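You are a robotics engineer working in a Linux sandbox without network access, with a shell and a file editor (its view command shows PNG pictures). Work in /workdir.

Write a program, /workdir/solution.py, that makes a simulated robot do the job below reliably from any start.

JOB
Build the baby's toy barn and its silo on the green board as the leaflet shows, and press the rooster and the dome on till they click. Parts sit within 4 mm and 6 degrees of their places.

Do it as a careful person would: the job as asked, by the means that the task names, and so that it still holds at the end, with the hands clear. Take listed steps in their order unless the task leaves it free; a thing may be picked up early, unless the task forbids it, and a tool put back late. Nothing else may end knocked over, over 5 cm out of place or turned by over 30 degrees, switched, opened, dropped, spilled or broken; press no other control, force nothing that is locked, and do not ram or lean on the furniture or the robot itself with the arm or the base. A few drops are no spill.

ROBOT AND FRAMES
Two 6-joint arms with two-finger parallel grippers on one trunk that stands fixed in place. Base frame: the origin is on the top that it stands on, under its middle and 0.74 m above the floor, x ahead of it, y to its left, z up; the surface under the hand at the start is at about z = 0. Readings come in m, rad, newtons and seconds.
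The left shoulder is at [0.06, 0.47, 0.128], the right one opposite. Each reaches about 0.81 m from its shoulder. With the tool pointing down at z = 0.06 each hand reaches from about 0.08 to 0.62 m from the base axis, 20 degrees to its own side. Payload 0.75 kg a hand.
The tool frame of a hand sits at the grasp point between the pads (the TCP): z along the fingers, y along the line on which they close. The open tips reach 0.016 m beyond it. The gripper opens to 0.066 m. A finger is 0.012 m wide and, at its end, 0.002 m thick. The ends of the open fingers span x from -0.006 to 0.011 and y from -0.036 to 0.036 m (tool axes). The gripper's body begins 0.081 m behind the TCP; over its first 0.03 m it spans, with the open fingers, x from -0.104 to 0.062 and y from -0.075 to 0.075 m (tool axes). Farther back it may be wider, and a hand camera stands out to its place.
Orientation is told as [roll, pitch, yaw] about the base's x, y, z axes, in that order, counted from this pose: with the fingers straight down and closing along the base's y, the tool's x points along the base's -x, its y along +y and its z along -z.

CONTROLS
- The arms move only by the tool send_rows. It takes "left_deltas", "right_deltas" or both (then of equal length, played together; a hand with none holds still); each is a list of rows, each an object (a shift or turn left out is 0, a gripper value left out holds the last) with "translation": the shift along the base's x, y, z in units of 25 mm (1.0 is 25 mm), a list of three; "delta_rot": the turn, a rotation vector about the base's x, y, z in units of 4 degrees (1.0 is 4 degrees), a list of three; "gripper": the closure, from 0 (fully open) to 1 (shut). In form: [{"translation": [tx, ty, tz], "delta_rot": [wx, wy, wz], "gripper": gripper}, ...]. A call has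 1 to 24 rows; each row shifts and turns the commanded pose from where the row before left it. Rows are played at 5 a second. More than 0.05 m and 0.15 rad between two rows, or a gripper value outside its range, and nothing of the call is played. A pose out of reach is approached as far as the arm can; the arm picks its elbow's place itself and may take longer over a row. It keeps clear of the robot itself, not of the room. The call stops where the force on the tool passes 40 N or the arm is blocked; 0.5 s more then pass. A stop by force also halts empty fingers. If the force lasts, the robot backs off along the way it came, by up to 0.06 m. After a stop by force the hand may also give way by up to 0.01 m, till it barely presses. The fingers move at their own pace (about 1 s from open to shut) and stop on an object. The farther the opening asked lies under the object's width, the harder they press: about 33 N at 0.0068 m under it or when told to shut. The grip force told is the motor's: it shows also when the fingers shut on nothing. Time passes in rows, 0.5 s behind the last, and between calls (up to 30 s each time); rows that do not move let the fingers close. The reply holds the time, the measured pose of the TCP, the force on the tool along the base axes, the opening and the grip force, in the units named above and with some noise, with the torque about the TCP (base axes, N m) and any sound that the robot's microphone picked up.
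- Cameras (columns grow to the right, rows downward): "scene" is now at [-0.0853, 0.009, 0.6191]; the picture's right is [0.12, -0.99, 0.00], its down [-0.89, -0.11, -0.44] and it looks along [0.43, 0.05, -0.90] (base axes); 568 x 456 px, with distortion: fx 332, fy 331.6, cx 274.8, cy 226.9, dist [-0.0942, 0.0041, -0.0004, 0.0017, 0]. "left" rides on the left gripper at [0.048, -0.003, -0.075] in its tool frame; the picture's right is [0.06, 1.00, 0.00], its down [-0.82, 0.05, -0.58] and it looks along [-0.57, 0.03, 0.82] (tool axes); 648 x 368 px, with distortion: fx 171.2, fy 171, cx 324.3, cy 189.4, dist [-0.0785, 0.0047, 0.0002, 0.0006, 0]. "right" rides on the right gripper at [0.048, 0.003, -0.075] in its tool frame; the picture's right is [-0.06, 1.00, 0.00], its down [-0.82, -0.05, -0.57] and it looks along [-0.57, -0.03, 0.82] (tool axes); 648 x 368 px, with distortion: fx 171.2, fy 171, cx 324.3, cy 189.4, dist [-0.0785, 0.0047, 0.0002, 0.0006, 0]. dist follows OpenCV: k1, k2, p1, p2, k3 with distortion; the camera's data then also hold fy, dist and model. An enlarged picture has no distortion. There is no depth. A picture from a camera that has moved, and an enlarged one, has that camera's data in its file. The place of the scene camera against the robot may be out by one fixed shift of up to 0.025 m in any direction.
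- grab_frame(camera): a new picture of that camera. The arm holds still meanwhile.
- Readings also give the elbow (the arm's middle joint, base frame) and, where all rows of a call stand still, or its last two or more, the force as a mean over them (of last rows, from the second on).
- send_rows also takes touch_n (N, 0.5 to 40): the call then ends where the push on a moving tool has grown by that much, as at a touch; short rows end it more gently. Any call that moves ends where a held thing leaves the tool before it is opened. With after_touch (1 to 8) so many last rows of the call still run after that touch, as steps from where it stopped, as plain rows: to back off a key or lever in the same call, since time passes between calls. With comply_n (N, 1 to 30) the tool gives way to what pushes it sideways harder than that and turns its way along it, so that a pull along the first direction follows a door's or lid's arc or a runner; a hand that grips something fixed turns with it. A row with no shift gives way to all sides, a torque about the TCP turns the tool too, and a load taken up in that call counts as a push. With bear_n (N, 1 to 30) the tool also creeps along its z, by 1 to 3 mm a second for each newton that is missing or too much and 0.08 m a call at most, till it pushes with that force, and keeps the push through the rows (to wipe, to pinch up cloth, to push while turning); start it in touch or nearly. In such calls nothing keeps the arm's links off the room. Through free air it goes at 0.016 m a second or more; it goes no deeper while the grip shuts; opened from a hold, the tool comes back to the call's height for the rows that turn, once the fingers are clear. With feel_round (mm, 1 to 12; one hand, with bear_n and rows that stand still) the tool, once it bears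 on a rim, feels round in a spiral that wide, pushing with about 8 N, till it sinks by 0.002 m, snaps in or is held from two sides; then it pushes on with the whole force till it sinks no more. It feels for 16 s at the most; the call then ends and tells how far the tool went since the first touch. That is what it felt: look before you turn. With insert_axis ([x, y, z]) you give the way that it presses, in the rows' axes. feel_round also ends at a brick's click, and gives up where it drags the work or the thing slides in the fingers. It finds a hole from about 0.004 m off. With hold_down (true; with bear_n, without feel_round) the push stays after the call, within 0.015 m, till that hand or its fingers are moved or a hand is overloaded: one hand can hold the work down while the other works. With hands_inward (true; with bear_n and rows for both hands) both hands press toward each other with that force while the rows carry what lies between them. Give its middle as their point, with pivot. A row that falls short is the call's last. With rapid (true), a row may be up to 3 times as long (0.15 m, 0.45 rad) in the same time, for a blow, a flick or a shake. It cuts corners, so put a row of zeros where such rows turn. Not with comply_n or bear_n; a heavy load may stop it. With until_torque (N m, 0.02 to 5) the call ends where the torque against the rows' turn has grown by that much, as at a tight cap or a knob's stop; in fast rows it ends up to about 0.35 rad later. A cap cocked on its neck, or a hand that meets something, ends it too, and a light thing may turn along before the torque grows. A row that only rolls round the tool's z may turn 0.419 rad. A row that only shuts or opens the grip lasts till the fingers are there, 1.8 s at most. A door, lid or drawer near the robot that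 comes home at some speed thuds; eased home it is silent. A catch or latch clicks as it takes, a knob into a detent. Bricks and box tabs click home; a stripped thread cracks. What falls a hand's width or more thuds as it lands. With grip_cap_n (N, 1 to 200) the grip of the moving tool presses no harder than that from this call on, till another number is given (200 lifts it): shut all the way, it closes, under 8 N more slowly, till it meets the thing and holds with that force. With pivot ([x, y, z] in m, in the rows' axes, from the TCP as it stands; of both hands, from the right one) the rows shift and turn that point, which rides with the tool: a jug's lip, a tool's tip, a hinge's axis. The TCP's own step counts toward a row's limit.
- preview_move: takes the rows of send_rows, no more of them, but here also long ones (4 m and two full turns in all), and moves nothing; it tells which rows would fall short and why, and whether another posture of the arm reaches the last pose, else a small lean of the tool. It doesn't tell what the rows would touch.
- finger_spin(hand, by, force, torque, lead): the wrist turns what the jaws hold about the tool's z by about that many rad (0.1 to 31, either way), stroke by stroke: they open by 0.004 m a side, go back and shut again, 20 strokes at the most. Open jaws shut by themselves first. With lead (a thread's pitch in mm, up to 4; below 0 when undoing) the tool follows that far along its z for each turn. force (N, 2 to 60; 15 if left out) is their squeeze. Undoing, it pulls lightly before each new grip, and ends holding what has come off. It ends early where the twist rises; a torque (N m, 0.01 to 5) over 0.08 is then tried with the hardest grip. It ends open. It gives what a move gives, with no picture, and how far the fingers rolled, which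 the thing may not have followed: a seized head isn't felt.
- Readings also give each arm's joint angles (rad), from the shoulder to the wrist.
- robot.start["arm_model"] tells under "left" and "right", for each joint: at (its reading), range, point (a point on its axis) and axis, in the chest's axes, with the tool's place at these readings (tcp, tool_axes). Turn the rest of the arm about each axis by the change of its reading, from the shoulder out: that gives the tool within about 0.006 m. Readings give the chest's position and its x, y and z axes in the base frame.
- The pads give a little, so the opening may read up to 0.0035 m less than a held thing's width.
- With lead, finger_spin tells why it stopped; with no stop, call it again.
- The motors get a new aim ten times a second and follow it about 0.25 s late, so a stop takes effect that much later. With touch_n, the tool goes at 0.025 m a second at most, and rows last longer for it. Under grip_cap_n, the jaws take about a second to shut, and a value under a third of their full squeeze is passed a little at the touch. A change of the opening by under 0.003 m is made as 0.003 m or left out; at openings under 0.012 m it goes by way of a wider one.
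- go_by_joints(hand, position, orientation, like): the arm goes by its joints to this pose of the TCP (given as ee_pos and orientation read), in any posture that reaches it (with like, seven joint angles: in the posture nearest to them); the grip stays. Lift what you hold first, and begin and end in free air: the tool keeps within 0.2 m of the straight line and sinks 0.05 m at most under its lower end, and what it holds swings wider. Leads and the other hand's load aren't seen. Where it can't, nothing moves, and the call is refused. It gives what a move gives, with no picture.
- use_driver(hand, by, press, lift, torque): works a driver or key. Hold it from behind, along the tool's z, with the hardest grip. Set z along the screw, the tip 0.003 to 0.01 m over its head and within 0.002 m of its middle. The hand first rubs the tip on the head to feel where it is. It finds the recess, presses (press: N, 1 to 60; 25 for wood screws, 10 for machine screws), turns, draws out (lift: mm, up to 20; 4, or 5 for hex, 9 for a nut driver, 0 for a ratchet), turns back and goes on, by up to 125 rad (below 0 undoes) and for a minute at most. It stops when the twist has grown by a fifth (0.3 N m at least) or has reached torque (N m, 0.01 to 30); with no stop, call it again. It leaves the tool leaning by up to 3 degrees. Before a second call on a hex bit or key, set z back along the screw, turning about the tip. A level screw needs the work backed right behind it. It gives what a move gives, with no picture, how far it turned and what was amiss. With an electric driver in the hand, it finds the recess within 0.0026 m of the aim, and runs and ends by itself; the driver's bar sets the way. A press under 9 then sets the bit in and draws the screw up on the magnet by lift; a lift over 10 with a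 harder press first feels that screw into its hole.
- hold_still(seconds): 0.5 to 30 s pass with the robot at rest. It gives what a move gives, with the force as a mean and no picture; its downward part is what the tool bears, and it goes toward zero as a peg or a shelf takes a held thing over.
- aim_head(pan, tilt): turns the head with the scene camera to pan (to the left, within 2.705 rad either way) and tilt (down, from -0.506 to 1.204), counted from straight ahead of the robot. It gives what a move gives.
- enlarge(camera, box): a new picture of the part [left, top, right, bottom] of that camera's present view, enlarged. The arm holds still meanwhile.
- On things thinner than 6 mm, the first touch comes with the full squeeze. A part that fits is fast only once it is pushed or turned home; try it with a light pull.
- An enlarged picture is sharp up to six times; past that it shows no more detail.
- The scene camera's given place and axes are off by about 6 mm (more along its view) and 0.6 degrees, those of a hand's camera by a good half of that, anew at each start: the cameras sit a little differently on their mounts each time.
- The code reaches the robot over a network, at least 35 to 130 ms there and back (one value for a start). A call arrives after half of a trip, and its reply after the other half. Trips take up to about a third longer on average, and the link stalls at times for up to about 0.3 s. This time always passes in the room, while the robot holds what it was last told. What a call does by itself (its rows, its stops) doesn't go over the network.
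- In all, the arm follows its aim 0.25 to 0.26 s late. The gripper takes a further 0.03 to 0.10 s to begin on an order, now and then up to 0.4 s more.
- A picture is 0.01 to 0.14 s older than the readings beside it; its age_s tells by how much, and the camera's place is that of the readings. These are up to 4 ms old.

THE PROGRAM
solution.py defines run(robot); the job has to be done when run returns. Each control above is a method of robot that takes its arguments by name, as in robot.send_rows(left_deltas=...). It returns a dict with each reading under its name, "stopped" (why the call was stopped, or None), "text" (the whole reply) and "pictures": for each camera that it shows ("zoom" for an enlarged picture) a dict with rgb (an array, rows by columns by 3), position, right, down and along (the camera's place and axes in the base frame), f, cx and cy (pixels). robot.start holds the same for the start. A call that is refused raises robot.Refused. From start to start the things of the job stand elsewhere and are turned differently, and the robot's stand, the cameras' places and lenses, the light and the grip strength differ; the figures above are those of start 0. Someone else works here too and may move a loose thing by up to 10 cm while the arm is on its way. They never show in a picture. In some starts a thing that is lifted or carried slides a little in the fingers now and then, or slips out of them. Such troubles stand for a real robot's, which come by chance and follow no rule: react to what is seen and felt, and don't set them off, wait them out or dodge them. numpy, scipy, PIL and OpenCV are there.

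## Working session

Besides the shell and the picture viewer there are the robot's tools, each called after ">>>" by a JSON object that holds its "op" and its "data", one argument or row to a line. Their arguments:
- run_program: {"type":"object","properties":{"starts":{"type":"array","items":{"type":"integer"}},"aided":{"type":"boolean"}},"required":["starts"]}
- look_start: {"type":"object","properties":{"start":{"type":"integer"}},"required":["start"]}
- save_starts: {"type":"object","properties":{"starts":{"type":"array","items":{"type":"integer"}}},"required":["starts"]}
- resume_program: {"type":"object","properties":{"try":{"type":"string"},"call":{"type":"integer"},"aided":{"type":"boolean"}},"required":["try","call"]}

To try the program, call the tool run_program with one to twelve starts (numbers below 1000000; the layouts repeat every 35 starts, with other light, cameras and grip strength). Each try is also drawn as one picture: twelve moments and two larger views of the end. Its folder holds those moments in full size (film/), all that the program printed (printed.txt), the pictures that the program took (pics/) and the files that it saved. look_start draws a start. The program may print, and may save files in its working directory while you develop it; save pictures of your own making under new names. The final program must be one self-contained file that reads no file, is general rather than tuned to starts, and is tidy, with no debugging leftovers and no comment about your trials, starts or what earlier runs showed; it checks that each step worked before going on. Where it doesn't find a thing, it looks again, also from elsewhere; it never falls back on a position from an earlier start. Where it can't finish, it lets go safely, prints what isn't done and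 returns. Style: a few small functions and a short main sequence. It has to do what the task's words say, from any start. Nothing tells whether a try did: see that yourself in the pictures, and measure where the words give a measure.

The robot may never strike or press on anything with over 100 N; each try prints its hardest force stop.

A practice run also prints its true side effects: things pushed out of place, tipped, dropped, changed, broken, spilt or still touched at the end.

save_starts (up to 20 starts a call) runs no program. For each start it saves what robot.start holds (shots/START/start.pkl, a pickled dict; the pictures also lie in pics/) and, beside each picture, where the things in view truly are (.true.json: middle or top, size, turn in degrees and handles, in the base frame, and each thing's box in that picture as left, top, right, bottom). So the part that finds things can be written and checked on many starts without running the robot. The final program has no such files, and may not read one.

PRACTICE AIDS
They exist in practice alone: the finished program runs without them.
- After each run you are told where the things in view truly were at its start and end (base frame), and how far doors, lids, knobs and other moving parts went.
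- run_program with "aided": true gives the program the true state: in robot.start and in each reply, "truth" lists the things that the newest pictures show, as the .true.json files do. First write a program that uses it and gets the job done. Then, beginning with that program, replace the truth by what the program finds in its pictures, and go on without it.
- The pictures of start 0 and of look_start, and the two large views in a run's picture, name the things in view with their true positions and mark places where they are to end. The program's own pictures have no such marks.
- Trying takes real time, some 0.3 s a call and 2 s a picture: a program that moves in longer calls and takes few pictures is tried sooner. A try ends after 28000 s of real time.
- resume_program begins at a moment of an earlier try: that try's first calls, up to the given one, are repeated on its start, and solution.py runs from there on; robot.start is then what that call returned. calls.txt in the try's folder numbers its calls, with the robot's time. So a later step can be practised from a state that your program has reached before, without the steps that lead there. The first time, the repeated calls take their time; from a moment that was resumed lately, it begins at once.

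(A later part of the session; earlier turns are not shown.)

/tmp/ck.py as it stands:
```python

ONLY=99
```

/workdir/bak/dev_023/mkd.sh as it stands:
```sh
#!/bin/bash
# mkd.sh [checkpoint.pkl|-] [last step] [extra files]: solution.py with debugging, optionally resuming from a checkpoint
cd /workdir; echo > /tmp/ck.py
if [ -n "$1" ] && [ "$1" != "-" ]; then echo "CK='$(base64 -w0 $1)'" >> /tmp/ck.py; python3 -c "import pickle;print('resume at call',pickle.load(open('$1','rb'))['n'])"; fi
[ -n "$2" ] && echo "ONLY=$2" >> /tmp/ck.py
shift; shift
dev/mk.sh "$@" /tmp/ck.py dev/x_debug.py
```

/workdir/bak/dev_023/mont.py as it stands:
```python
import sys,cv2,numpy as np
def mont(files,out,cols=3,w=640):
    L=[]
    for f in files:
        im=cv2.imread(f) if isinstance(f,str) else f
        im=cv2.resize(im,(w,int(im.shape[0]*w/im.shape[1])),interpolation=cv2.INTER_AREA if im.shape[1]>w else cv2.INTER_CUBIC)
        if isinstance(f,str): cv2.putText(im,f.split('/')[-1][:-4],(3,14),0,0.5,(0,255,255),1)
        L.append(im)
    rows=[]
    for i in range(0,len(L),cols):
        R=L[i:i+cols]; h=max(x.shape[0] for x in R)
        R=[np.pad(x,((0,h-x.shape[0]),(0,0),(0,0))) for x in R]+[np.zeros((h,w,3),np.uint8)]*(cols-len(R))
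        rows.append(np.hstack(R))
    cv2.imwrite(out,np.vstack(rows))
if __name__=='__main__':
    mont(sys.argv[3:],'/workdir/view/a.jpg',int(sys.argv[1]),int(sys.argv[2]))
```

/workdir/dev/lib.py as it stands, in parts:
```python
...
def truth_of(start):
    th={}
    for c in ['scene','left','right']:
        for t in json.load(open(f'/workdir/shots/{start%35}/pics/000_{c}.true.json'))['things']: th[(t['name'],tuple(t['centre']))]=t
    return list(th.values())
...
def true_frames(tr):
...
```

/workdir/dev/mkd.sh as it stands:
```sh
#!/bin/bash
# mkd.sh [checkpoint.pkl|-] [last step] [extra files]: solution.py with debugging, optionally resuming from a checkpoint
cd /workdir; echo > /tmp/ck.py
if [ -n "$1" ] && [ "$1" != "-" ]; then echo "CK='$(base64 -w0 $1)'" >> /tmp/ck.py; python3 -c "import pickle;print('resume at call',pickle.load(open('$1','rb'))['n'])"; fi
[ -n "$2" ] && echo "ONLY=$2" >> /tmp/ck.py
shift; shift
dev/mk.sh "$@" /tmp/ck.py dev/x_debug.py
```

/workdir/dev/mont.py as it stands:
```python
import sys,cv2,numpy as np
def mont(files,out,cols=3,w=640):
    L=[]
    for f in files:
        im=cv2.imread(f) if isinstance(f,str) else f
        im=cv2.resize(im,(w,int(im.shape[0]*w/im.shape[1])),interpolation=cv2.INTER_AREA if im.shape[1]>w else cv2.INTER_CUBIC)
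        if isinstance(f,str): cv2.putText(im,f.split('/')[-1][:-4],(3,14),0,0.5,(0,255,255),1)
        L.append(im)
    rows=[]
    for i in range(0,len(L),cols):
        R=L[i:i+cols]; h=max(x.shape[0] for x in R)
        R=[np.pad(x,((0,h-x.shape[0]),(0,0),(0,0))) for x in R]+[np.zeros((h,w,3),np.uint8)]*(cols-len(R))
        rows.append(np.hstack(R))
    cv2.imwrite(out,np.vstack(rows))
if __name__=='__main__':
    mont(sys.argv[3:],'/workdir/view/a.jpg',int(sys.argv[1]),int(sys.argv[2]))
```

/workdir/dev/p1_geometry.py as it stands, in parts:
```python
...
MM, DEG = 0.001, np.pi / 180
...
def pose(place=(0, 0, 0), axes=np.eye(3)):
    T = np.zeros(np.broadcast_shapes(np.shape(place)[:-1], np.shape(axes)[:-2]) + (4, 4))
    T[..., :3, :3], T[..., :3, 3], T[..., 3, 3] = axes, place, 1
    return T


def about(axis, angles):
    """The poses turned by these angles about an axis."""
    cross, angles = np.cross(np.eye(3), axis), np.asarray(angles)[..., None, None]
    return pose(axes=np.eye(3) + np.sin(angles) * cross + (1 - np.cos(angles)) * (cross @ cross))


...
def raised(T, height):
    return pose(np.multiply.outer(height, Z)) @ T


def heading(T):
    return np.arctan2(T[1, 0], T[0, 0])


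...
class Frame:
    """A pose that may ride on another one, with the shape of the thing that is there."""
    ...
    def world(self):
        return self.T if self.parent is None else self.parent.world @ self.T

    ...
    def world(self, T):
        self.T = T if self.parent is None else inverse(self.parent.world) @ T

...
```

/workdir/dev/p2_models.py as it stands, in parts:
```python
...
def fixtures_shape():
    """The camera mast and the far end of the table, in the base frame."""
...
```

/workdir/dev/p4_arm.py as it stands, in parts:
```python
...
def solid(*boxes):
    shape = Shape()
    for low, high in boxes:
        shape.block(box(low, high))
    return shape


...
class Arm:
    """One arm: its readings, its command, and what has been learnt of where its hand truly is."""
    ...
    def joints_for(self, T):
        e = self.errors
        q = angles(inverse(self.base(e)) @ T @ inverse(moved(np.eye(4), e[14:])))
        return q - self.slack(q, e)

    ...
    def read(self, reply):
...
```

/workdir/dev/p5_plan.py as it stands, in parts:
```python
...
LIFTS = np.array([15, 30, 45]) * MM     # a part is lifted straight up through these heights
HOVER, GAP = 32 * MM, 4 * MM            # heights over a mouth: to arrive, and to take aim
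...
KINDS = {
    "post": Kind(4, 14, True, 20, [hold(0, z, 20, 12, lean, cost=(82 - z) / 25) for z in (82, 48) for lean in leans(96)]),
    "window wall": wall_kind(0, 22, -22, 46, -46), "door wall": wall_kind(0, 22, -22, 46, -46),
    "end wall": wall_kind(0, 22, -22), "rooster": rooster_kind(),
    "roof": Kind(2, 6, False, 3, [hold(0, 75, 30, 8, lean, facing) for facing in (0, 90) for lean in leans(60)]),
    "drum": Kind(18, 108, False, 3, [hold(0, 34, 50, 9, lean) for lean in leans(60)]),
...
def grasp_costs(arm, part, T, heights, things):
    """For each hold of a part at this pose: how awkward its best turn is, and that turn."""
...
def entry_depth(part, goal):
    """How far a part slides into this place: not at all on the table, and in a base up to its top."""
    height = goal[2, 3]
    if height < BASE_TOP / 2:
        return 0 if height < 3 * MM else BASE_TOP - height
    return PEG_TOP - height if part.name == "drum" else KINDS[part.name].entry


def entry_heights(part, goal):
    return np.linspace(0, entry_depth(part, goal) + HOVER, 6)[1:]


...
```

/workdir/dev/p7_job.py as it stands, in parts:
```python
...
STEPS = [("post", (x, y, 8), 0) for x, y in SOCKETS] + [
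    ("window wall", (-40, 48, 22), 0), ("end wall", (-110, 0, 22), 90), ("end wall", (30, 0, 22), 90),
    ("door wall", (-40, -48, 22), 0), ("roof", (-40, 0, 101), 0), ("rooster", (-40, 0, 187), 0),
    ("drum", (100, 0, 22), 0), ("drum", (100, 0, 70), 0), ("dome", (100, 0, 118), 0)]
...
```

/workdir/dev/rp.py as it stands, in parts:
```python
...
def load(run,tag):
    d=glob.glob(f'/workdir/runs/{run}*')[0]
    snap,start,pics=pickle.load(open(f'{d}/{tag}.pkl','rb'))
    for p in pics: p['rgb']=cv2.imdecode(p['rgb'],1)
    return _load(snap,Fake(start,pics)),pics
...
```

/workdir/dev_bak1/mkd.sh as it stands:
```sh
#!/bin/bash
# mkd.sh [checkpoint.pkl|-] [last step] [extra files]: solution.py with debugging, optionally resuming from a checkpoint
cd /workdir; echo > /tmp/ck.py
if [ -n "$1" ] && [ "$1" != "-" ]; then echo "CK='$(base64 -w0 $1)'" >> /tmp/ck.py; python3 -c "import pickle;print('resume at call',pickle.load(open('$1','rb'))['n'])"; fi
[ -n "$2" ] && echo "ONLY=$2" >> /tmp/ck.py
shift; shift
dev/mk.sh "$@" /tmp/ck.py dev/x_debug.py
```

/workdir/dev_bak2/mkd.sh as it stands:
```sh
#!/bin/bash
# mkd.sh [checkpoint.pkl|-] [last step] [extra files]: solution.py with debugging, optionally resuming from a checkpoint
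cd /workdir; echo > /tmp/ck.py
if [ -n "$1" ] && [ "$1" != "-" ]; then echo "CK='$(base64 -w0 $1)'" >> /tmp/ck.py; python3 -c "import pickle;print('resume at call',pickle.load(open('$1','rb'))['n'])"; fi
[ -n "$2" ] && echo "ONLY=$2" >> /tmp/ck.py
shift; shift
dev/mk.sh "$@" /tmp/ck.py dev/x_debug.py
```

```bash
cd /workdir; cat > /tmp/a.py <<'E'
exec(open('/workdir/dev/lib.py').read())
class Rb: pass
for s in map(int,sys.argv[1:]):
    rb=Rb(); rb.start=pickle.load(open(f'/workdir/shots/{s}/start.pkl','rb')); arms=[Arm(rb,'left'),Arm(rb,'right')]
    tr=truth_of(s); things=true_frames(tr); B=[t for t in things if t.name=='board'][0]
    things+=[Frame(np.eye(4),None,fixtures_shape()),Frame(pose(.595*Y),shape=solid(((-900, -5, 0), (900, 200, 900)), ((-900, -70, 420), (-200, 0, 900))))]+[a.foot for a in arms]
    done=[]; print(s,'board',B.place,heading(B.world)/DEG)
    for n,p,yaw in STEPS[:8]:
        goal=B.world@pose(np.array(p)*MM)@about(Z,yaw*DEG)
        p=[p for p in things if p.name==n and p not in done][0]; rest=[t for t in things if t is not p]
        if n=='end wall' or s==7 and n=='post':
            k=KINDS[n]
            for a in arms:
                c,turns=grasp_costs(a,p,goal,entry_heights(p,goal),rest); i=c.argmin(); c0,_=grasp_costs(a,p,p.world,LIFTS,rest)
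                q=a.joints_for(raised(goal@turns[i]@k.holds[i],np.array([0,entry_depth(p,goal)+GAP,entry_depth(p,goal)+HOVER])))
                print('  ',n,p.place,goal[:3,3],a.name,'pick %.1f (%d)'%(c0.min(),np.isfinite(c0).sum()),'place %.1f (%d)'%(c[i],np.isfinite(c).sum()),'axis',k.holds[i][:3,2],'elbow',q[:,2])
        p.world=goal; done.append(p)
E
python3 /tmp/a.py 7 8 9 18 28 34
```

```text
7 board [0.34 0.13 0.  ] -92.99999999999999
   post [0.22 0.58 0.01] [0.4  0.24 0.01] left pick inf (0) place 0.0 (20) axis [ 0.  0. -1.] elbow [1.69 1.66 1.59]
   post [0.22 0.58 0.01] [0.4  0.24 0.01] right pick inf (0) place inf (0) axis [0.99 0.   0.1 ] elbow [0.2 0.2 0.2]
   post [0.27 0.56 0.01] [0.3  0.24 0.01] left pick 2.5 (5) place 0.0 (26) axis [ 0.  0. -1.] elbow [2.01 1.97 1.91]
   post [0.27 0.56 0.01] [0.3  0.24 0.01] right pick inf (0) place 5.4 (2) axis [-0.87  0.   -0.5 ] elbow [0.73 0.7  0.63]
   post [0.32 0.54 0.01] [0.39 0.1  0.01] left pick 2.1 (4) place 0.0 (19) axis [ 0.  0. -1.] elbow [1.22 1.18 1.11]
   post [0.32 0.54 0.01] [0.39 0.1  0.01] right pick inf (0) place 9.9 (1) axis [ 0.95  0.   -0.31] elbow [0.62 0.6  0.55]
   post [0.37 0.52 0.01] [0.29 0.1  0.01] left pick 0.0 (14) place 0.0 (27) axis [ 0.  0. -1.] elbow [1.56 1.53 1.46]
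   post [0.37 0.52 0.01] [0.29 0.1  0.01] right pick inf (0) place 2.3 (11) axis [-0.41  0.   -0.91] elbow [1.   0.96 0.88]
   end wall [0.37 0.37 0.01] [0.35 0.24 0.02] left pick 0.5 (23) place 0.1 (13) axis [ 0.  0. -1.] elbow [1.86 1.65 1.57]
   end wall [0.37 0.37 0.01] [0.35 0.24 0.02] right pick inf (0) place inf (0) axis [ 0.95  0.   -0.31] elbow [0.2 0.2 0.2]
   end wall [0.32 0.37 0.01] [0.34 0.1  0.02] left pick 0.7 (20) place 1.0 (13) axis [ 0.  0. -1.] elbow [1.43 1.2  1.1 ]
   end wall [0.32 0.37 0.01] [0.34 0.1  0.02] right pick inf (0) place inf (0) axis [ 0.95  0.   -0.31] elbow [0.71 0.54 0.39]
8 board [ 0.24 -0.09  0.  ] -89.00000000000001
   end wall [0.36 0.17 0.01] [0.24 0.02 0.02] left pick 0.6 (28) place 0.2 (13) axis [ 0.  0. -1.] elbow [1.35 1.11 1.01]
   end wall [0.36 0.17 0.01] [0.24 0.02 0.02] right pick 3.2 (6) place 1.3 (13) axis [ 0.41  0.   -0.91] elbow [1.26 1.02 0.91]
   end wall [0.31 0.17 0.01] [ 0.24 -0.12  0.02] left pick 0.4 (24) place inf (0) axis [ 0.95  0.   -0.31] elbow [0.64 0.42 0.2 ]
   end wall [0.31 0.17 0.01] [ 0.24 -0.12  0.02] right pick 3.3 (4) place 1.0 (13) axis [ 0.  0. -1.] elbow [1.76 1.55 1.47]
9 board [ 0.24 -0.04  0.  ] 125.00000000000001
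   end wall [0.36 0.23 0.01] [ 0.31 -0.13  0.02] left pick 0.5 (28) place inf (0) axis [ 0.95  0.   -0.31] elbow [0.2 0.2 0.2]
   end wall [0.36 0.23 0.01] [ 0.31 -0.13  0.02] right pick 7.3 (1) place 0.1 (13) axis [ 0.  0. -1.] elbow [1.62 1.41 1.32]
   end wall [0.31 0.23 0.01] [ 0.23 -0.01  0.02] left pick 0.7 (24) place 1.1 (13) axis [ 0.41  0.   -0.91] elbow [1.3  1.08 0.97]
   end wall [0.31 0.23 0.01] [ 0.23 -0.01  0.02] right pick inf (0) place 1.1 (13) axis [ 0.  0. -1.] elbow [1.31 1.06 0.95]
18 board [0.25 0.   0.  ] 99.0
   end wall [0.38 0.26 0.01] [ 0.27 -0.1   0.02] left pick 0.5 (28) place inf (0) axis [ 0.95  0.   -0.31] elbow [0.2 0.2 0.2]
   end wall [0.38 0.26 0.01] [ 0.27 -0.1   0.02] right pick inf (0) place 0.1 (13) axis [ 0.  0. -1.] elbow [1.64 1.43 1.34]
   end wall [0.33 0.27 0.01] [0.25 0.03 0.02] left pick 0.6 (24) place 1.0 (13) axis [ 0.  0. -1.] elbow [1.38 1.15 1.04]
   end wall [0.33 0.27 0.01] [0.25 0.03 0.02] right pick inf (0) place 1.3 (12) axis [ 0.41  0.   -0.91] elbow [1.24 1.01 0.89]
28 board [ 0.3  -0.04  0.  ] -89.00000000000001
   end wall [0.24 0.24 0.01] [0.29 0.07 0.02] left pick 0.5 (28) place 0.1 (13) axis [ 0.  0. -1.] elbow [1.47 1.24 1.15]
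   end wall [0.24 0.24 0.01] [0.29 0.07 0.02] right pick 6.1 (1) place inf (0) axis [ 0.95  0.   -0.31] elbow [1.11 1.01 0.96]
   end wall [0.2  0.24 0.01] [ 0.3  -0.06  0.02] left pick 0.5 (21) place 11.6 (1) axis [ 0.59  0.   -0.81] elbow [0.93 0.63 0.4 ]
   end wall [0.2  0.24 0.01] [ 0.3  -0.06  0.02] right pick 4.2 (2) place 1.0 (13) axis [ 0.  0. -1.] elbow [1.42 1.19 1.08]
34 board [ 0.17 -0.08  0.  ] 83.0
   end wall [0.34 0.18 0.01] [ 0.16 -0.19  0.02] left pick 0.6 (28) place inf (0) axis [ 0.95  0.   -0.31] elbow [0.2 0.2 0.2]
   end wall [0.34 0.18 0.01] [ 0.16 -0.19  0.02] right pick 3.3 (6) place 0.1 (13) axis [ 0.  0. -1.] elbow [2.13 1.92 1.83]
   end wall [0.29 0.17 0.01] [ 0.18 -0.05  0.02] left pick 0.5 (24) place 1.6 (10) axis [ 0.41  0.   -0.91] elbow [1.21 0.97 0.85]
   end wall [0.29 0.17 0.01] [ 0.18 -0.05  0.02] right pick 3.6 (6) place 1.0 (13) axis [ 0.  0. -1.] elbow [1.56 1.34 1.25]
```

```bash
cd /workdir; dev/mkd.sh - 99
```

```text
1991 solution.py
```

>>> {"op": "run_program", "data": {
  "starts": [61,65,69,49,40,43,45,46,47,50,52,53],
  "aided": true
}}

```text
start 61: the program ran to its end; ended at 1088 s after 813 calls; force stops 0; side effects: none; picture: runs/025_start61/film.png
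truly, at the start (base frame, m): barn board middle [0.335, -0.098, 0.065], turned -117.0 degrees; window wall middle [0.386, 0.155, 0.05], turned -93.0 degrees; end wall middle [0.336, 0.157, 0.05], turned -93.0 degrees; end wall middle [0.286, 0.159, 0.05], turned -93.0 degrees; door wall middle [0.236, 0.162, 0.05], turned -93.0 degrees; corner post middle [0.18, 0.399, 0.055], turned -121.0 degrees; corner post middle [0.227, 0.37, 0.055], turned -121.0 degrees; corner post middle [0.275, 0.341, 0.055], turned -121.0 degrees; corner post middle [0.323, 0.312, 0.055], turned -121.0 degrees; barn roof middle [0.459, -0.429, 0.049], turned 160.0 degrees; silo drum middle [0.257, -0.421, 0.024], turned 176.0 degrees; silo drum middle [0.1, -0.252, 0.024], turned 157.0 degrees; rooster vane middle [0.14, -0.598, 0.006], turned 18.0 degrees; silo dome middle [0.398, -0.582, 0.017], turned -92.0 degrees; slotted stand middle [0.311, 0.158, 0.011], turned -93.0 degrees; barn leaflet middle [0.637, -0.017, 0.133], turned -99.0 degrees
truly, at the end (base frame, m): barn board middle [0.261, -0.134, 0.065], turned -114.0 degrees; window wall middle [0.386, 0.155, 0.05], turned -93.0 degrees; end wall middle [0.336, 0.157, 0.05], turned -93.0 degrees; end wall middle [0.286, 0.159, 0.05], turned -93.0 degrees; door wall middle [0.236, 0.162, 0.05], turned -93.0 degrees; corner post middle [0.176, 0.401, 0.055], turned -121.0 degrees; corner post middle [0.14, -0.009, 0.05], turned -78.0 degrees; corner post middle [0.261, -0.014, 0.058], turned -23.0 degrees; corner post middle [0.349, -0.052, 0.058], turned 67.0 degrees; barn roof middle [0.459, -0.429, 0.049], turned 160.0 degrees; silo drum middle [0.257, -0.421, 0.024], turned 176.0 degrees; silo drum middle [0.1, -0.252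, 0.024], turned 157.0 degrees; rooster vane middle [0.14, -0.598, 0.006], turned 18.0 degrees; silo dome middle [0.398, -0.582, 0.017], turned -92.0 degrees; post holder middle [0.248, 0.357, 0.01], turned -121.0 degrees
Mishap: the board or the post is not where it was
Mishap: the post was not gripped well
Mishap: the post was not gripped well
Mishap: the post was not gripped well
Mishap: the post was not gripped well
Mishap: the post was not gripped well
Mishap: the post was not gripped well
Mishap: the post was not gripped well
Mishap: the post was not gripped well
Mishap: the post was not gripped well
Mishap: the post was not gripped well
Mishap: the post was not gripped well
Mishap: the post was not gripped well
Mishap: the post was not gripped well
Mishap: the post was not gripped well
Mishap: the post was not gripped well
Mishap: the post was not gripped well
Mishap: the post was not gripped well
Mishap: the post was not gripped well
Mishap: the post was not gripped well
Stopped: too many mishaps
Not done: post, post, window wall, end wall, end wall, door wall, roof, rooster, drum, drum, dome

start 65: the program ran to its end; ended at 3580 s after 2465 calls; force stops 0; side effects: none; picture: runs/025_start65/film.png
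truly, at the start (base frame, m): barn board middle [0.362, 0.015, 0.065], turned 82.0 degrees; window wall middle [0.358, 0.27, 0.05], turned -92.0 degrees; end wall middle [0.308, 0.272, 0.05], turned -92.0 degrees; end wall middle [0.258, 0.274, 0.05], turned -92.0 degrees; door wall middle [0.208, 0.275, 0.05], turned -92.0 degrees; corner post middle [0.272, 0.478, 0.055], turned -116.0 degrees; corner post middle [0.322, 0.454, 0.055], turned -116.0 degrees; corner post middle [0.372, 0.43, 0.055], turned -116.0 degrees; corner post middle [0.423, 0.405, 0.055], turned -116.0 degrees; barn roof middle [0.528, -0.305, 0.049], turned 1.0 degrees; silo drum middle [0.091, -0.149, 0.024], turned -94.0 degrees; silo drum middle [0.285, -0.515, 0.024], turned 172.0 degrees; rooster vane middle [0.2, -0.245, 0.006], turned 80.0 degrees; silo dome middle [0.14, -0.36, 0.017], turned 15.0 degrees; slotted stand middle [0.283, 0.273, 0.011], turned -92.0 degrees; barn leaflet middle [0.632, 0.013, 0.133], turned -97.0 degrees
truly, at the end (base frame, m): barn board middle [0.362, 0.015, 0.065], turned 82.0 degrees; window wall middle [0.309, -0.017, 0.064], turned -98.0 degrees; end wall middle [0.347, -0.093, 0.064], turned 172.0 degrees; end wall middle [0.367, 0.045, 0.064], turned 171.0 degrees; door wall middle [0.404, -0.032, 0.064], turned 82.0 degrees; corner post middle [0.299, -0.086, 0.058], turned 172.0 degrees; corner post middle [0.394, -0.101, 0.058], turned 172.0 degrees; corner post middle [0.414, 0.038, 0.058], turned -98.0 degrees; corner post middle [0.319, 0.052, 0.058], turned -8.0 degrees; barn roof middle [0.357, -0.025, 0.149], turned 82.0 degrees; silo drum middle [0.377, 0.114, 0.046], turned -74.0 degrees; silo drum middle [0.377, 0.114,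 0.094], turned 58.0 degrees; rooster vane middle [0.357, -0.027, 0.214], turned 82.0 degrees; silo dome middle [0.143, -0.087, 0.017], turned 37.0 degrees; post holder middle [0.347, 0.442, 0.01], turned -116.0 degrees; slotted stand middle [0.281, 0.273, 0.011], turned -92.0 degrees
Mishap: the end wall has slid too far in the fingers
Mishap: no hand got a good hold of the dome
Mishap: no hand got a good hold of the dome
Mishap: no hand got a good hold of the dome
Mishap: no hand got a good hold of the dome
Mishap: no hand got a good hold of the dome
Mishap: no hand got a good hold of the dome
Mishap: no hand got a good hold of the dome
Mishap: no hand got a good hold of the dome
Mishap: no hand got a good hold of the dome
Mishap: no hand got a good hold of the dome
Mishap: no hand got a good hold of the dome
Mishap: no hand got a good hold of the dome
Mishap: no hand got a good hold of the dome
Mishap: no hand got a good hold of the dome
Mishap: no hand got a good hold of the dome
Mishap: no hand got a good hold of the dome
Mishap: no hand got a good hold of the dome
Mishap: no hand got a good hold of the dome
Mishap: the right arm was stopped: stopped in row 6 (right hand): the held thing left the tool; the commanded pose is now the measured one
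Stopped: too many mishaps
Not done: dome

start 69: the program ran to its end; ended at 1134 s after 828 calls; force stops 0; side effects: none; picture: runs/025_start69/film.png
truly, at the start (base frame, m): barn board middle [0.172, -0.076, 0.065], turned 83.0 degrees; window wall middle [0.394, 0.187, 0.05], turned -82.0 degrees; end wall middle [0.344, 0.18, 0.05], turned -82.0 degrees; end wall middle [0.295, 0.174, 0.05], turned -82.0 degrees; door wall middle [0.245, 0.167, 0.05], turned -82.0 degrees; corner post middle [0.253, 0.372, 0.055], turned -101.0 degrees; corner post middle [0.308, 0.361, 0.055], turned -101.0 degrees; corner post middle [0.363, 0.35, 0.055], turned -101.0 degrees; corner post middle [0.417, 0.339, 0.055], turned -101.0 degrees; barn roof middle [0.363, -0.478, 0.049], turned 1.0 degrees; silo drum middle [0.195, -0.414, 0.024], turned 56.0 degrees; silo drum middle [0.341, -0.171, 0.024], turned 116.0 degrees; rooster vane middle [0.287, -0.335, 0.006], turned -139.0 degrees; silo dome middle [0.522, -0.458, 0.017], turned -140.0 degrees; slotted stand middle [0.319, 0.177, 0.011], turned -82.0 degrees; barn leaflet middle [0.619, -0.148, 0.133], turned -95.0 degrees
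truly, at the end (base frame, m): barn board middle [0.172, -0.076, 0.065], turned 83.0 degrees; window wall middle [0.119, -0.109, 0.064], turned -97.0 degrees; end wall middle [0.159, -0.184, 0.064], turned -7.0 degrees; end wall middle [0.175, -0.046, 0.064], turned -6.0 degrees; door wall middle [0.215, -0.121, 0.064], turned 83.0 degrees; corner post middle [0.111, -0.179, 0.058], turned -97.0 degrees; corner post middle [0.224, -0.052, 0.058], turned -97.0 degrees; corner post middle [0.128, -0.04, 0.058], turned -98.0 degrees; corner post middle [0.206, -0.19, 0.058], turned -97.0 degrees; barn roof middle [0.168, -0.114, 0.149], turned 83.0 degrees; silo drum middle [0.184, 0.023, 0.094], turned -60.0 degrees; silo drum middle [0.184, 0.023, 0.046], turned 93.0 degrees; rooster vane middle [0.168, -0.116, 0.214], turned 83.0 degrees; silo dome middle [0.184, 0.024, 0.135], turned 165.0 degrees; post holder middle [0.331, 0.356, 0.01], turned -101.0 degrees; slotted stand middle [0.32, 0.177, 0.011], turned -83.0 degrees
Mishap: the left arm has no clear way
Mishap: the left arm has no clear way
Done: the barn and its silo stand, and the rooster and the dome have clicked.

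start 49: the program ran to its end; ended at 1214 s after 886 calls; force stops 0; side effects: none; picture: runs/025_start49/film.png
truly, at the start (base frame, m): barn board middle [0.354, -0.112, 0.065], turned 74.0 degrees; window wall middle [0.338, 0.144, 0.05], turned -87.0 degrees; end wall middle [0.288, 0.141, 0.05], turned -87.0 degrees; end wall middle [0.238, 0.139, 0.05], turned -87.0 degrees; door wall middle [0.188, 0.136, 0.05], turned -87.0 degrees; corner post middle [0.295, 0.306, 0.055], turned -53.0 degrees; corner post middle [0.339, 0.34, 0.055], turned -53.0 degrees; corner post middle [0.384, 0.374, 0.055], turned -53.0 degrees; corner post middle [0.428, 0.408, 0.055], turned -53.0 degrees; barn roof middle [0.414, -0.393, 0.049], turned 97.0 degrees; silo drum middle [0.139, -0.087, 0.024], turned 108.0 degrees; silo drum middle [0.25, -0.534, 0.024], turned 109.0 degrees; rooster vane middle [0.262, -0.45, 0.006], turned -67.0 degrees; silo dome middle [0.394, -0.537, 0.017], turned 99.0 degrees; slotted stand middle [0.263, 0.14, 0.011], turned -87.0 degrees; barn leaflet middle [0.638, -0.037, 0.133], turned -85.0 degrees
truly, at the end (base frame, m): barn board middle [0.354, -0.112, 0.065], turned 74.0 degrees; window wall middle [0.297, -0.138, 0.064], turned -106.0 degrees; end wall middle [0.362, -0.083, 0.064], turned 164.0 degrees; end wall middle [0.324, -0.218, 0.064], turned 164.0 degrees; door wall middle [0.389, -0.165, 0.064], turned -106.0 degrees; corner post middle [0.278, -0.205, 0.058], turned 164.0 degrees; corner post middle [0.409, -0.097, 0.058], turned -106.0 degrees; corner post middle [0.316, -0.07, 0.058], turned 74.0 degrees; corner post middle [0.37, -0.232, 0.058], turned -106.0 degrees; barn roof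 middle [0.344, -0.152, 0.149], turned 74.0 degrees; silo drum middle [0.382, -0.017, 0.046], turned 168.0 degrees; silo drum middle [0.382, -0.016, 0.094], turned -159.0 degrees; rooster vane middle [0.343, -0.154, 0.214], turned 74.0 degrees; silo dome middle [0.382, -0.016, 0.135], turned 19.0 degrees; post holder middle [0.361, 0.357, 0.01], turned -53.0 degrees
Done: the barn and its silo stand, and the rooster and the dome have clicked.

start 40: the program ran to its end; ended at 992 s after 774 calls; force stops 0; side effects: none; picture: runs/025_start40/film.png
truly, at the start (base frame, m): barn board middle [0.301, 0.13, 0.065], turned 86.0 degrees; window wall middle [0.455, 0.371, 0.05], turned -96.0 degrees; end wall middle [0.405, 0.376, 0.05], turned -96.0 degrees; end wall middle [0.355, 0.38, 0.05], turned -96.0 degrees; door wall middle [0.306, 0.385, 0.05], turned -96.0 degrees; corner post middle [0.214, 0.525, 0.055], turned -80.0 degrees; corner post middle [0.27, 0.535, 0.055], turned -80.0 degrees; corner post middle [0.325, 0.545, 0.055], turned -80.0 degrees; corner post middle [0.38, 0.555, 0.055], turned -80.0 degrees; barn roof middle [0.431, -0.177, 0.049], turned 100.0 degrees; silo drum middle [0.156, -0.004, 0.024], turned 159.0 degrees; silo drum middle [0.087, -0.179, 0.024], turned 30.0 degrees; rooster vane middle [0.245, -0.345, 0.006], turned -35.0 degrees; silo dome middle [0.101, -0.324, 0.017], turned 59.0 degrees; slotted stand middle [0.38, 0.378, 0.011], turned -96.0 degrees; barn leaflet middle [0.628, 0.128, 0.133], turned -90.0 degrees
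truly, at the end (base frame, m): barn board middle [0.301, 0.13, 0.065], turned 86.0 degrees; window wall middle [0.251, 0.094, 0.064], turned 86.0 degrees; end wall middle [0.292, 0.02, 0.064], turned -5.0 degrees; end wall middle [0.303, 0.16, 0.064], turned 176.0 degrees; door wall middle [0.345, 0.087, 0.064], turned 86.0 degrees; corner post middle [0.351, 0.157, 0.058], turned 176.0 degrees; corner post middle [0.255, 0.164, 0.058], turned 86.0 degrees; corner post middle [0.34, 0.017, 0.058], turned 86.0 degrees; corner post middle [0.245, 0.024, 0.058], turned 86.0 degrees; barn roof middle [0.298, 0.091, 0.149], turned 86.0 degrees; silo drum middle [0.309, 0.23, 0.094], turned 122.0 degrees; silo drum middle [0.309, 0.23, 0.046], turned -6.0 degrees; rooster vane middle [0.298, 0.089, 0.214], turned 85.0 degrees; silo dome middle [0.308, 0.23, 0.135], turned 8.0 degrees; post holder middle [0.292, 0.538, 0.01], turned -80.0 degrees; slotted stand middle [0.378, 0.378, 0.011], turned -96.0 degrees
Mishap: the roof is not where it was
Done: the barn and its silo stand, and the rooster and the dome have clicked.

start 43: the program ran to its end; ended at 842 s after 675 calls; force stops 0; side effects: none; picture: runs/025_start43/film.png
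truly, at the start (base frame, m): barn board middle [0.237, -0.087, 0.065], turned -89.0 degrees; window wall middle [0.412, 0.159, 0.05], turned -100.0 degrees; end wall middle [0.363, 0.167, 0.05], turned -100.0 degrees; end wall middle [0.314, 0.175, 0.05], turned -100.0 degrees; door wall middle [0.264, 0.184, 0.05], turned -100.0 degrees; corner post middle [0.289, 0.328, 0.055], turned -71.0 degrees; corner post middle [0.342, 0.345, 0.055], turned -71.0 degrees; corner post middle [0.395, 0.363, 0.055], turned -71.0 degrees; corner post middle [0.448, 0.381, 0.055], turned -71.0 degrees; barn roof middle [0.539, -0.357, 0.049], turned 72.0 degrees; silo drum middle [0.374, -0.011, 0.024], turned -146.0 degrees; silo drum middle [0.376, -0.153, 0.024], turned -150.0 degrees; rooster vane middle [0.321, -0.332, 0.006], turned 124.0 degrees; silo dome middle [0.024, -0.26, 0.017], turned 54.0 degrees; slotted stand middle [0.338, 0.171, 0.011], turned -100.0 degrees; barn leaflet middle [0.613, 0.011, 0.133], turned -89.0 degrees
truly, at the end (base frame, m): barn board middle [0.237, -0.087, 0.065], turned -89.0 degrees; window wall middle [0.285, -0.047, 0.064], turned -89.0 degrees; end wall middle [0.236, 0.022, 0.064], turned -179.0 degrees; end wall middle [0.238, -0.117, 0.064], turned -179.0 degrees; door wall middle [0.189, -0.049, 0.064], turned -89.0 degrees; corner post middle [0.19, -0.118, 0.058], turned 1.0 degrees; corner post middle [0.286, -0.117, 0.058], turned 1.0 degrees; corner post middle [0.188, 0.022, 0.058], turned 91.0 degrees; corner post middle [0.284, 0.024, 0.058], turned 91.0 degrees; barn roof middle [0.237, -0.048, 0.149], turned 91.0 degrees; silo drum middle [0.238, -0.187, 0.094], turned -174.0 degrees; silo drum middle [0.238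, -0.187, 0.046], turned -157.0 degrees; rooster vane middle [0.237, -0.045, 0.214], turned -89.0 degrees; silo dome middle [0.024, -0.26, 0.017], turned 54.0 degrees; post holder middle [0.365, 0.355, 0.01], turned -71.0 degrees
Stopped: neither arm can get at the dome
Not done: dome

start 45: the program ran to its end; ended at 934 s after 745 calls; force stops 0; side effects: none; picture: runs/025_start45/film.png
truly, at the start (base frame, m): barn board middle [0.269, 0.015, 0.065], turned 163.0 degrees; window wall middle [0.268, 0.256, 0.05], turned -79.0 degrees; end wall middle [0.219, 0.246, 0.05], turned -79.0 degrees; end wall middle [0.17, 0.237, 0.05], turned -79.0 degrees; door wall middle [0.121, 0.227, 0.05], turned -79.0 degrees; corner post middle [0.212, 0.389, 0.055], turned -73.0 degrees; corner post middle [0.265, 0.405, 0.055], turned -73.0 degrees; corner post middle [0.319, 0.421, 0.055], turned -73.0 degrees; corner post middle [0.373, 0.437, 0.055], turned -73.0 degrees; barn roof middle [0.494, -0.299, 0.049], turned 16.0 degrees; silo drum middle [0.176, -0.174, 0.024], turned 165.0 degrees; silo drum middle [0.069, -0.324, 0.024], turned 49.0 degrees; rooster vane middle [0.318, -0.402, 0.006], turned 126.0 degrees; silo dome middle [0.217, -0.324, 0.017], turned -43.0 degrees; slotted stand middle [0.194, 0.241, 0.011], turned -79.0 degrees; barn leaflet middle [0.563, 0.054, 0.133], turned -95.0 degrees
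truly, at the end (base frame, m): barn board middle [0.269, 0.015, 0.065], turned 163.0 degrees; window wall middle [0.293, -0.043, 0.064], turned -17.0 degrees; end wall middle [0.374, -0.018, 0.064], turned -107.0 degrees; end wall middle [0.24, 0.024, 0.064], turned 73.0 degrees; door wall middle [0.321, 0.049, 0.064], turned 163.0 degrees; corner post middle [0.254, 0.07, 0.058], turned 73.0 degrees; corner post middle [0.226, -0.023, 0.058], turned -17.0 degrees; corner post middle [0.388, 0.029, 0.058], turned 73.0 degrees; corner post middle [0.36, -0.064, 0.058], turned 73.0 degrees; barn roof middle [0.308, 0.003, 0.149], turned -17.0 degrees; silo drum middle [0.174, 0.044, 0.046], turned -170.0 degrees; silo drum middle [0.174, 0.045, 0.094], turned 108.0 degrees; rooster vane middle [0.31, 0.002, 0.214], turned 162.0 degrees; silo dome middle [0.173, 0.044, 0.135], turned -141.0 degrees; post holder middle [0.285, 0.413, 0.01], turned -74.0 degrees; slotted stand middle [0.193, 0.242, 0.011], turned -79.0 degrees
Done: the barn and its silo stand, and the rooster and the dome have clicked.

start 46: the program ran to its end; ended at 1106 s after 823 calls; force stops 0; side effects: none; picture: runs/025_start46/film.png
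truly, at the start (base frame, m): barn board middle [0.277, 0.116, 0.065], turned -40.0 degrees; window wall middle [0.348, 0.369, 0.05], turned -90.0 degrees; end wall middle [0.298, 0.37, 0.05], turned -90.0 degrees; end wall middle [0.248, 0.37, 0.05], turned -90.0 degrees; door wall middle [0.198, 0.371, 0.05], turned -90.0 degrees; corner post middle [0.245, 0.54, 0.055], turned -96.0 degrees; corner post middle [0.301, 0.534, 0.055], turned -96.0 degrees; corner post middle [0.356, 0.528, 0.055], turned -96.0 degrees; corner post middle [0.412, 0.522, 0.055], turned -96.0 degrees; barn roof middle [0.342, -0.184, 0.049], turned -99.0 degrees; silo drum middle [0.108, -0.249, 0.024], turned -166.0 degrees; silo drum middle [0.315, -0.38, 0.024], turned 148.0 degrees; rooster vane middle [0.223, -0.196, 0.006], turned 2.0 degrees; silo dome middle [0.483, -0.291, 0.017], turned -41.0 degrees; slotted stand middle [0.273, 0.37, 0.011], turned -90.0 degrees; post holder middle [0.329, 0.531, 0.01], turned -96.0 degrees
truly, at the end (base frame, m): barn board middle [0.277, 0.116, 0.065], turned -40.0 degrees; window wall middle [0.277, 0.178, 0.064], turned -40.0 degrees; end wall middle [0.192, 0.187, 0.064], turned 50.0 degrees; end wall middle [0.3, 0.096, 0.064], turned -130.0 degrees; door wall middle [0.215, 0.104, 0.064], turned -40.0 degrees; corner post middle [0.269, 0.059, 0.058], turned 140.0 degrees; corner post middle [0.331, 0.133, 0.058], turned -130.0 degrees; corner post middle [0.161, 0.149, 0.058], turned 140.0 degrees; corner post middle [0.223, 0.223, 0.058], turned 140.0 degrees; barn roof middle [0.247, 0.141, 0.149], turned -40.0 degrees; silo drum middle [0.353, 0.052, 0.094], turned 130.0 degrees; silo drum middle [0.354, 0.052, 0.046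], turned 3.0 degrees; rooster vane middle [0.245, 0.143, 0.214], turned -40.0 degrees; silo dome middle [0.353, 0.052, 0.135], turned 39.0 degrees; post holder middle [0.325, 0.531, 0.01], turned -96.0 degrees; slotted stand middle [0.269, 0.371, 0.011], turned -90.0 degrees
Mishap: the drum is not where it was
Mishap: no hand got a good hold of the dome
Done: the barn and its silo stand, and the rooster and the dome have clicked.

start 47: the program ran to its end; ended at 1026 s after 787 calls; force stops 0; side effects: none; picture: runs/025_start47/film.png
truly, at the start (base frame, m): barn board middle [0.27, -0.123, 0.065], turned -95.0 degrees; window wall middle [0.456, 0.123, 0.05], turned -98.0 degrees; end wall middle [0.407, 0.13, 0.05], turned -98.0 degrees; end wall middle [0.357, 0.137, 0.05], turned -98.0 degrees; door wall middle [0.308, 0.144, 0.05], turned -98.0 degrees; corner post middle [0.25, 0.342, 0.055], turned -112.0 degrees; corner post middle [0.302, 0.321, 0.055], turned -112.0 degrees; corner post middle [0.354, 0.3, 0.055], turned -112.0 degrees; corner post middle [0.406, 0.279, 0.055], turned -112.0 degrees; barn roof middle [0.565, -0.45, 0.049], turned 0.0 degrees; silo drum middle [0.338, -0.377, 0.024], turned -154.0 degrees; silo drum middle [0.443, -0.045, 0.024], turned 64.0 degrees; rooster vane middle [0.404, -0.592, 0.006], turned 150.0 degrees; silo dome middle [0.228, -0.453, 0.017], turned 43.0 degrees; slotted stand middle [0.382, 0.133, 0.011], turned -98.0 degrees; post holder middle [0.328, 0.31, 0.01], turned -112.0 degrees
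truly, at the end (base frame, m): barn board middle [0.27, -0.123, 0.065], turned -95.0 degrees; window wall middle [0.321, -0.086, 0.064], turned -95.0 degrees; end wall middle [0.279, -0.014, 0.064], turned -5.0 degrees; end wall middle [0.269, -0.153, 0.064], turned 175.0 degrees; door wall middle [0.226, -0.079, 0.064], turned -95.0 degrees; corner post middle [0.22, -0.149, 0.058], turned -95.0 degrees; corner post middle [0.316, -0.157, 0.058], turned -95.0 degrees; corner post middle [0.231, -0.01, 0.058], turned 85.0 degrees; corner post middle [0.327, -0.017, 0.058], turned -5.0 degrees; barn roof middle [0.274, -0.084, 0.149], turned 85.0 degrees; silo drum middle [0.262, -0.222, 0.094], turned 132.0 degrees; silo drum middle [0.262, -0.222, 0.046], turned 63.0 degrees; rooster vane middle [0.274, -0.081, 0.214], turned -94.0 degrees; silo dome middle [0.262, -0.223, 0.135], turned 20.0 degrees; post holder middle [0.324, 0.311, 0.01], turned -112.0 degrees
Done: the barn and its silo stand, and the rooster and the dome have clicked.

start 50: the program ran to its end; ended at 958 s after 715 calls; force stops 0; side effects: none; picture: runs/025_start50/film.png
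truly, at the start (base frame, m): barn board middle [0.247, 0.149, 0.065], turned 154.0 degrees; window wall middle [0.431, 0.385, 0.05], turned -89.0 degrees; end wall middle [0.381, 0.384, 0.05], turned -89.0 degrees; end wall middle [0.331, 0.383, 0.05], turned -89.0 degrees; door wall middle [0.281, 0.382, 0.05], turned -89.0 degrees; corner post middle [0.207, 0.541, 0.055], turned -98.0 degrees; corner post middle [0.263, 0.533, 0.055], turned -98.0 degrees; corner post middle [0.318, 0.525, 0.055], turned -98.0 degrees; corner post middle [0.373, 0.518, 0.055], turned -98.0 degrees; barn roof middle [0.365, -0.193, 0.049], turned -9.0 degrees; silo drum middle [0.146, -0.324, 0.024], turned 166.0 degrees; silo drum middle [0.502, -0.356, 0.024], turned -34.0 degrees; rooster vane middle [0.301, -0.372, 0.006], turned 92.0 degrees; silo dome middle [0.145, -0.059, 0.017], turned 169.0 degrees; slotted stand middle [0.356, 0.384, 0.011], turned -89.0 degrees; barn leaflet middle [0.628, 0.187, 0.133], turned -106.0 degrees
truly, at the end (base frame, m): barn board middle [0.247, 0.149, 0.065], turned 154.0 degrees; window wall middle [0.263, 0.088, 0.064], turned 154.0 degrees; end wall middle [0.347, 0.101, 0.064], turned -116.0 degrees; end wall middle [0.221, 0.162, 0.064], turned -116.0 degrees; door wall middle [0.304, 0.174, 0.064], turned -26.0 degrees; corner post middle [0.241, 0.205, 0.058], turned -26.0 degrees; corner post middle [0.2, 0.119, 0.058], turned 64.0 degrees; corner post middle [0.367, 0.144, 0.058], turned -24.0 degrees; corner post middle [0.325, 0.057, 0.058], turned -26.0 degrees; barn roof middle [0.284, 0.132, 0.149], turned -26.0 degrees; silo drum middle [0.157, 0.192, 0.094], turned -58.0 degrees; silo drum middle [0.158, 0.192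, 0.046], turned 60.0 degrees; rooster vane middle [0.286, 0.131, 0.214], turned 153.0 degrees; silo dome middle [0.145, -0.059, 0.017], turned 169.0 degrees; post holder middle [0.289, 0.529, 0.01], turned -98.0 degrees; slotted stand middle [0.355, 0.384, 0.011], turned -89.0 degrees
Mishap: the roof is not where it was
Stopped: neither arm can get at the dome
Not done: dome

start 52: the program ran to its end; ended at 1020 s after 788 calls; force stops 0; side effects: none; picture: runs/025_start52/film.png
truly, at the start (base frame, m): barn board middle [0.224, 0.109, 0.065], turned -9.0 degrees; window wall middle [0.404, 0.313, 0.05], turned -95.0 degrees; end wall middle [0.354, 0.317, 0.05], turned -95.0 degrees; end wall middle [0.304, 0.321, 0.05], turned -95.0 degrees; door wall middle [0.254, 0.325, 0.05], turned -95.0 degrees; corner post middle [0.275, 0.475, 0.055], turned -74.0 degrees; corner post middle [0.328, 0.491, 0.055], turned -74.0 degrees; corner post middle [0.382, 0.506, 0.055], turned -74.0 degrees; corner post middle [0.436, 0.522, 0.055], turned -74.0 degrees; barn roof middle [0.446, -0.336, 0.049], turned 140.0 degrees; silo drum middle [0.38, -0.081, 0.024], turned 94.0 degrees; silo drum middle [0.138, -0.181, 0.024], turned -116.0 degrees; rooster vane middle [0.268, -0.331, 0.006], turned 102.0 degrees; silo dome middle [0.128, -0.31, 0.017], turned -69.0 degrees; slotted stand middle [0.329, 0.319, 0.011], turned -95.0 degrees; post holder middle [0.355, 0.498, 0.01], turned -74.0 degrees
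truly, at the end (base frame, m): barn board middle [0.224, 0.109, 0.065], turned -9.0 degrees; window wall middle [0.192, 0.164, 0.064], turned -9.0 degrees; end wall middle [0.115, 0.127, 0.064], turned 80.0 degrees; end wall middle [0.254, 0.104, 0.064], turned 81.0 degrees; door wall middle [0.176, 0.068, 0.064], turned -9.0 degrees; corner post middle [0.246, 0.057, 0.058], turned 171.0 degrees; corner post middle [0.261, 0.152, 0.058], turned 171.0 degrees; corner post middle [0.107, 0.08, 0.058], turned -99.0 degrees; corner post middle [0.123, 0.175, 0.058], turned 171.0 degrees; barn roof middle [0.185, 0.116, 0.149], turned 171.0 degrees; silo drum middle [0.323, 0.093, 0.046], turned 43.0 degrees; silo drum middle [0.323, 0.093, 0.094], turned 160.0 degrees; rooster vane middle [0.183, 0.116, 0.214], turned -9.0 degrees; silo dome middle [0.323, 0.093, 0.135], turned 177.0 degrees; post holder middle [0.352, 0.498, 0.01], turned -74.0 degrees; slotted stand middle [0.328, 0.319, 0.011], turned -95.0 degrees
Mishap: the roof is not where it was
Done: the barn and its silo stand, and the rooster and the dome have clicked.

start 53: the program ran to its end; ended at 1080 s after 807 calls; force stops 0; side effects: none; picture: runs/025_start53/film.png
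truly, at the start (base frame, m): barn board middle [0.252, 0.004, 0.065], turned 99.0 degrees; window wall middle [0.424, 0.255, 0.05], turned -101.0 degrees; end wall middle [0.375, 0.264, 0.05], turned -101.0 degrees; end wall middle [0.326, 0.274, 0.05], turned -101.0 degrees; door wall middle [0.277, 0.283, 0.05], turned -101.0 degrees; corner post middle [0.333, 0.447, 0.055], turned -94.0 degrees; corner post middle [0.389, 0.443, 0.055], turned -94.0 degrees; corner post middle [0.445, 0.439, 0.055], turned -94.0 degrees; corner post middle [0.501, 0.436, 0.055], turned -94.0 degrees; barn roof middle [0.372, -0.282, 0.049], turned -91.0 degrees; silo drum middle [0.523, -0.408, 0.024], turned 87.0 degrees; silo drum middle [0.461, -0.085, 0.024], turned 73.0 degrees; rooster vane middle [0.223, -0.387, 0.006], turned -125.0 degrees; silo dome middle [0.406, -0.511, 0.017], turned -76.0 degrees; slotted stand middle [0.35, 0.269, 0.011], turned -101.0 degrees; barn leaflet middle [0.64, 0.102, 0.133], turned -89.0 degrees
truly, at the end (base frame, m): barn board middle [0.252, 0.004, 0.065], turned 99.0 degrees; window wall middle [0.211, -0.042, 0.064], turned 99.0 degrees; end wall middle [0.269, -0.104, 0.064], turned 8.0 degrees; end wall middle [0.248, 0.034, 0.064], turned -172.0 degrees; door wall middle [0.305, -0.029, 0.064], turned -82.0 degrees; corner post middle [0.221, -0.112, 0.058], turned -171.0 degrees; corner post middle [0.316, -0.098, 0.058], turned -171.0 degrees; corner post middle [0.295, 0.041, 0.058], turned 8.0 degrees; corner post middle [0.2, 0.027, 0.058], turned -81.0 degrees; barn roof middle [0.258, -0.036, 0.149], turned -82.0 degrees; silo drum middle [0.237, 0.103, 0.094], turned 84.0 degrees; silo drum middle [0.237, 0.103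, 0.046], turned 30.0 degrees; rooster vane middle [0.259, -0.038, 0.214], turned 98.0 degrees; silo dome middle [0.237, 0.103, 0.135], turned -87.0 degrees; post holder middle [0.415, 0.442, 0.01], turned -94.0 degrees; slotted stand middle [0.349, 0.27, 0.011], turned -101.0 degrees
Done: the barn and its silo stand, and the rooster and the dome have clicked.
```

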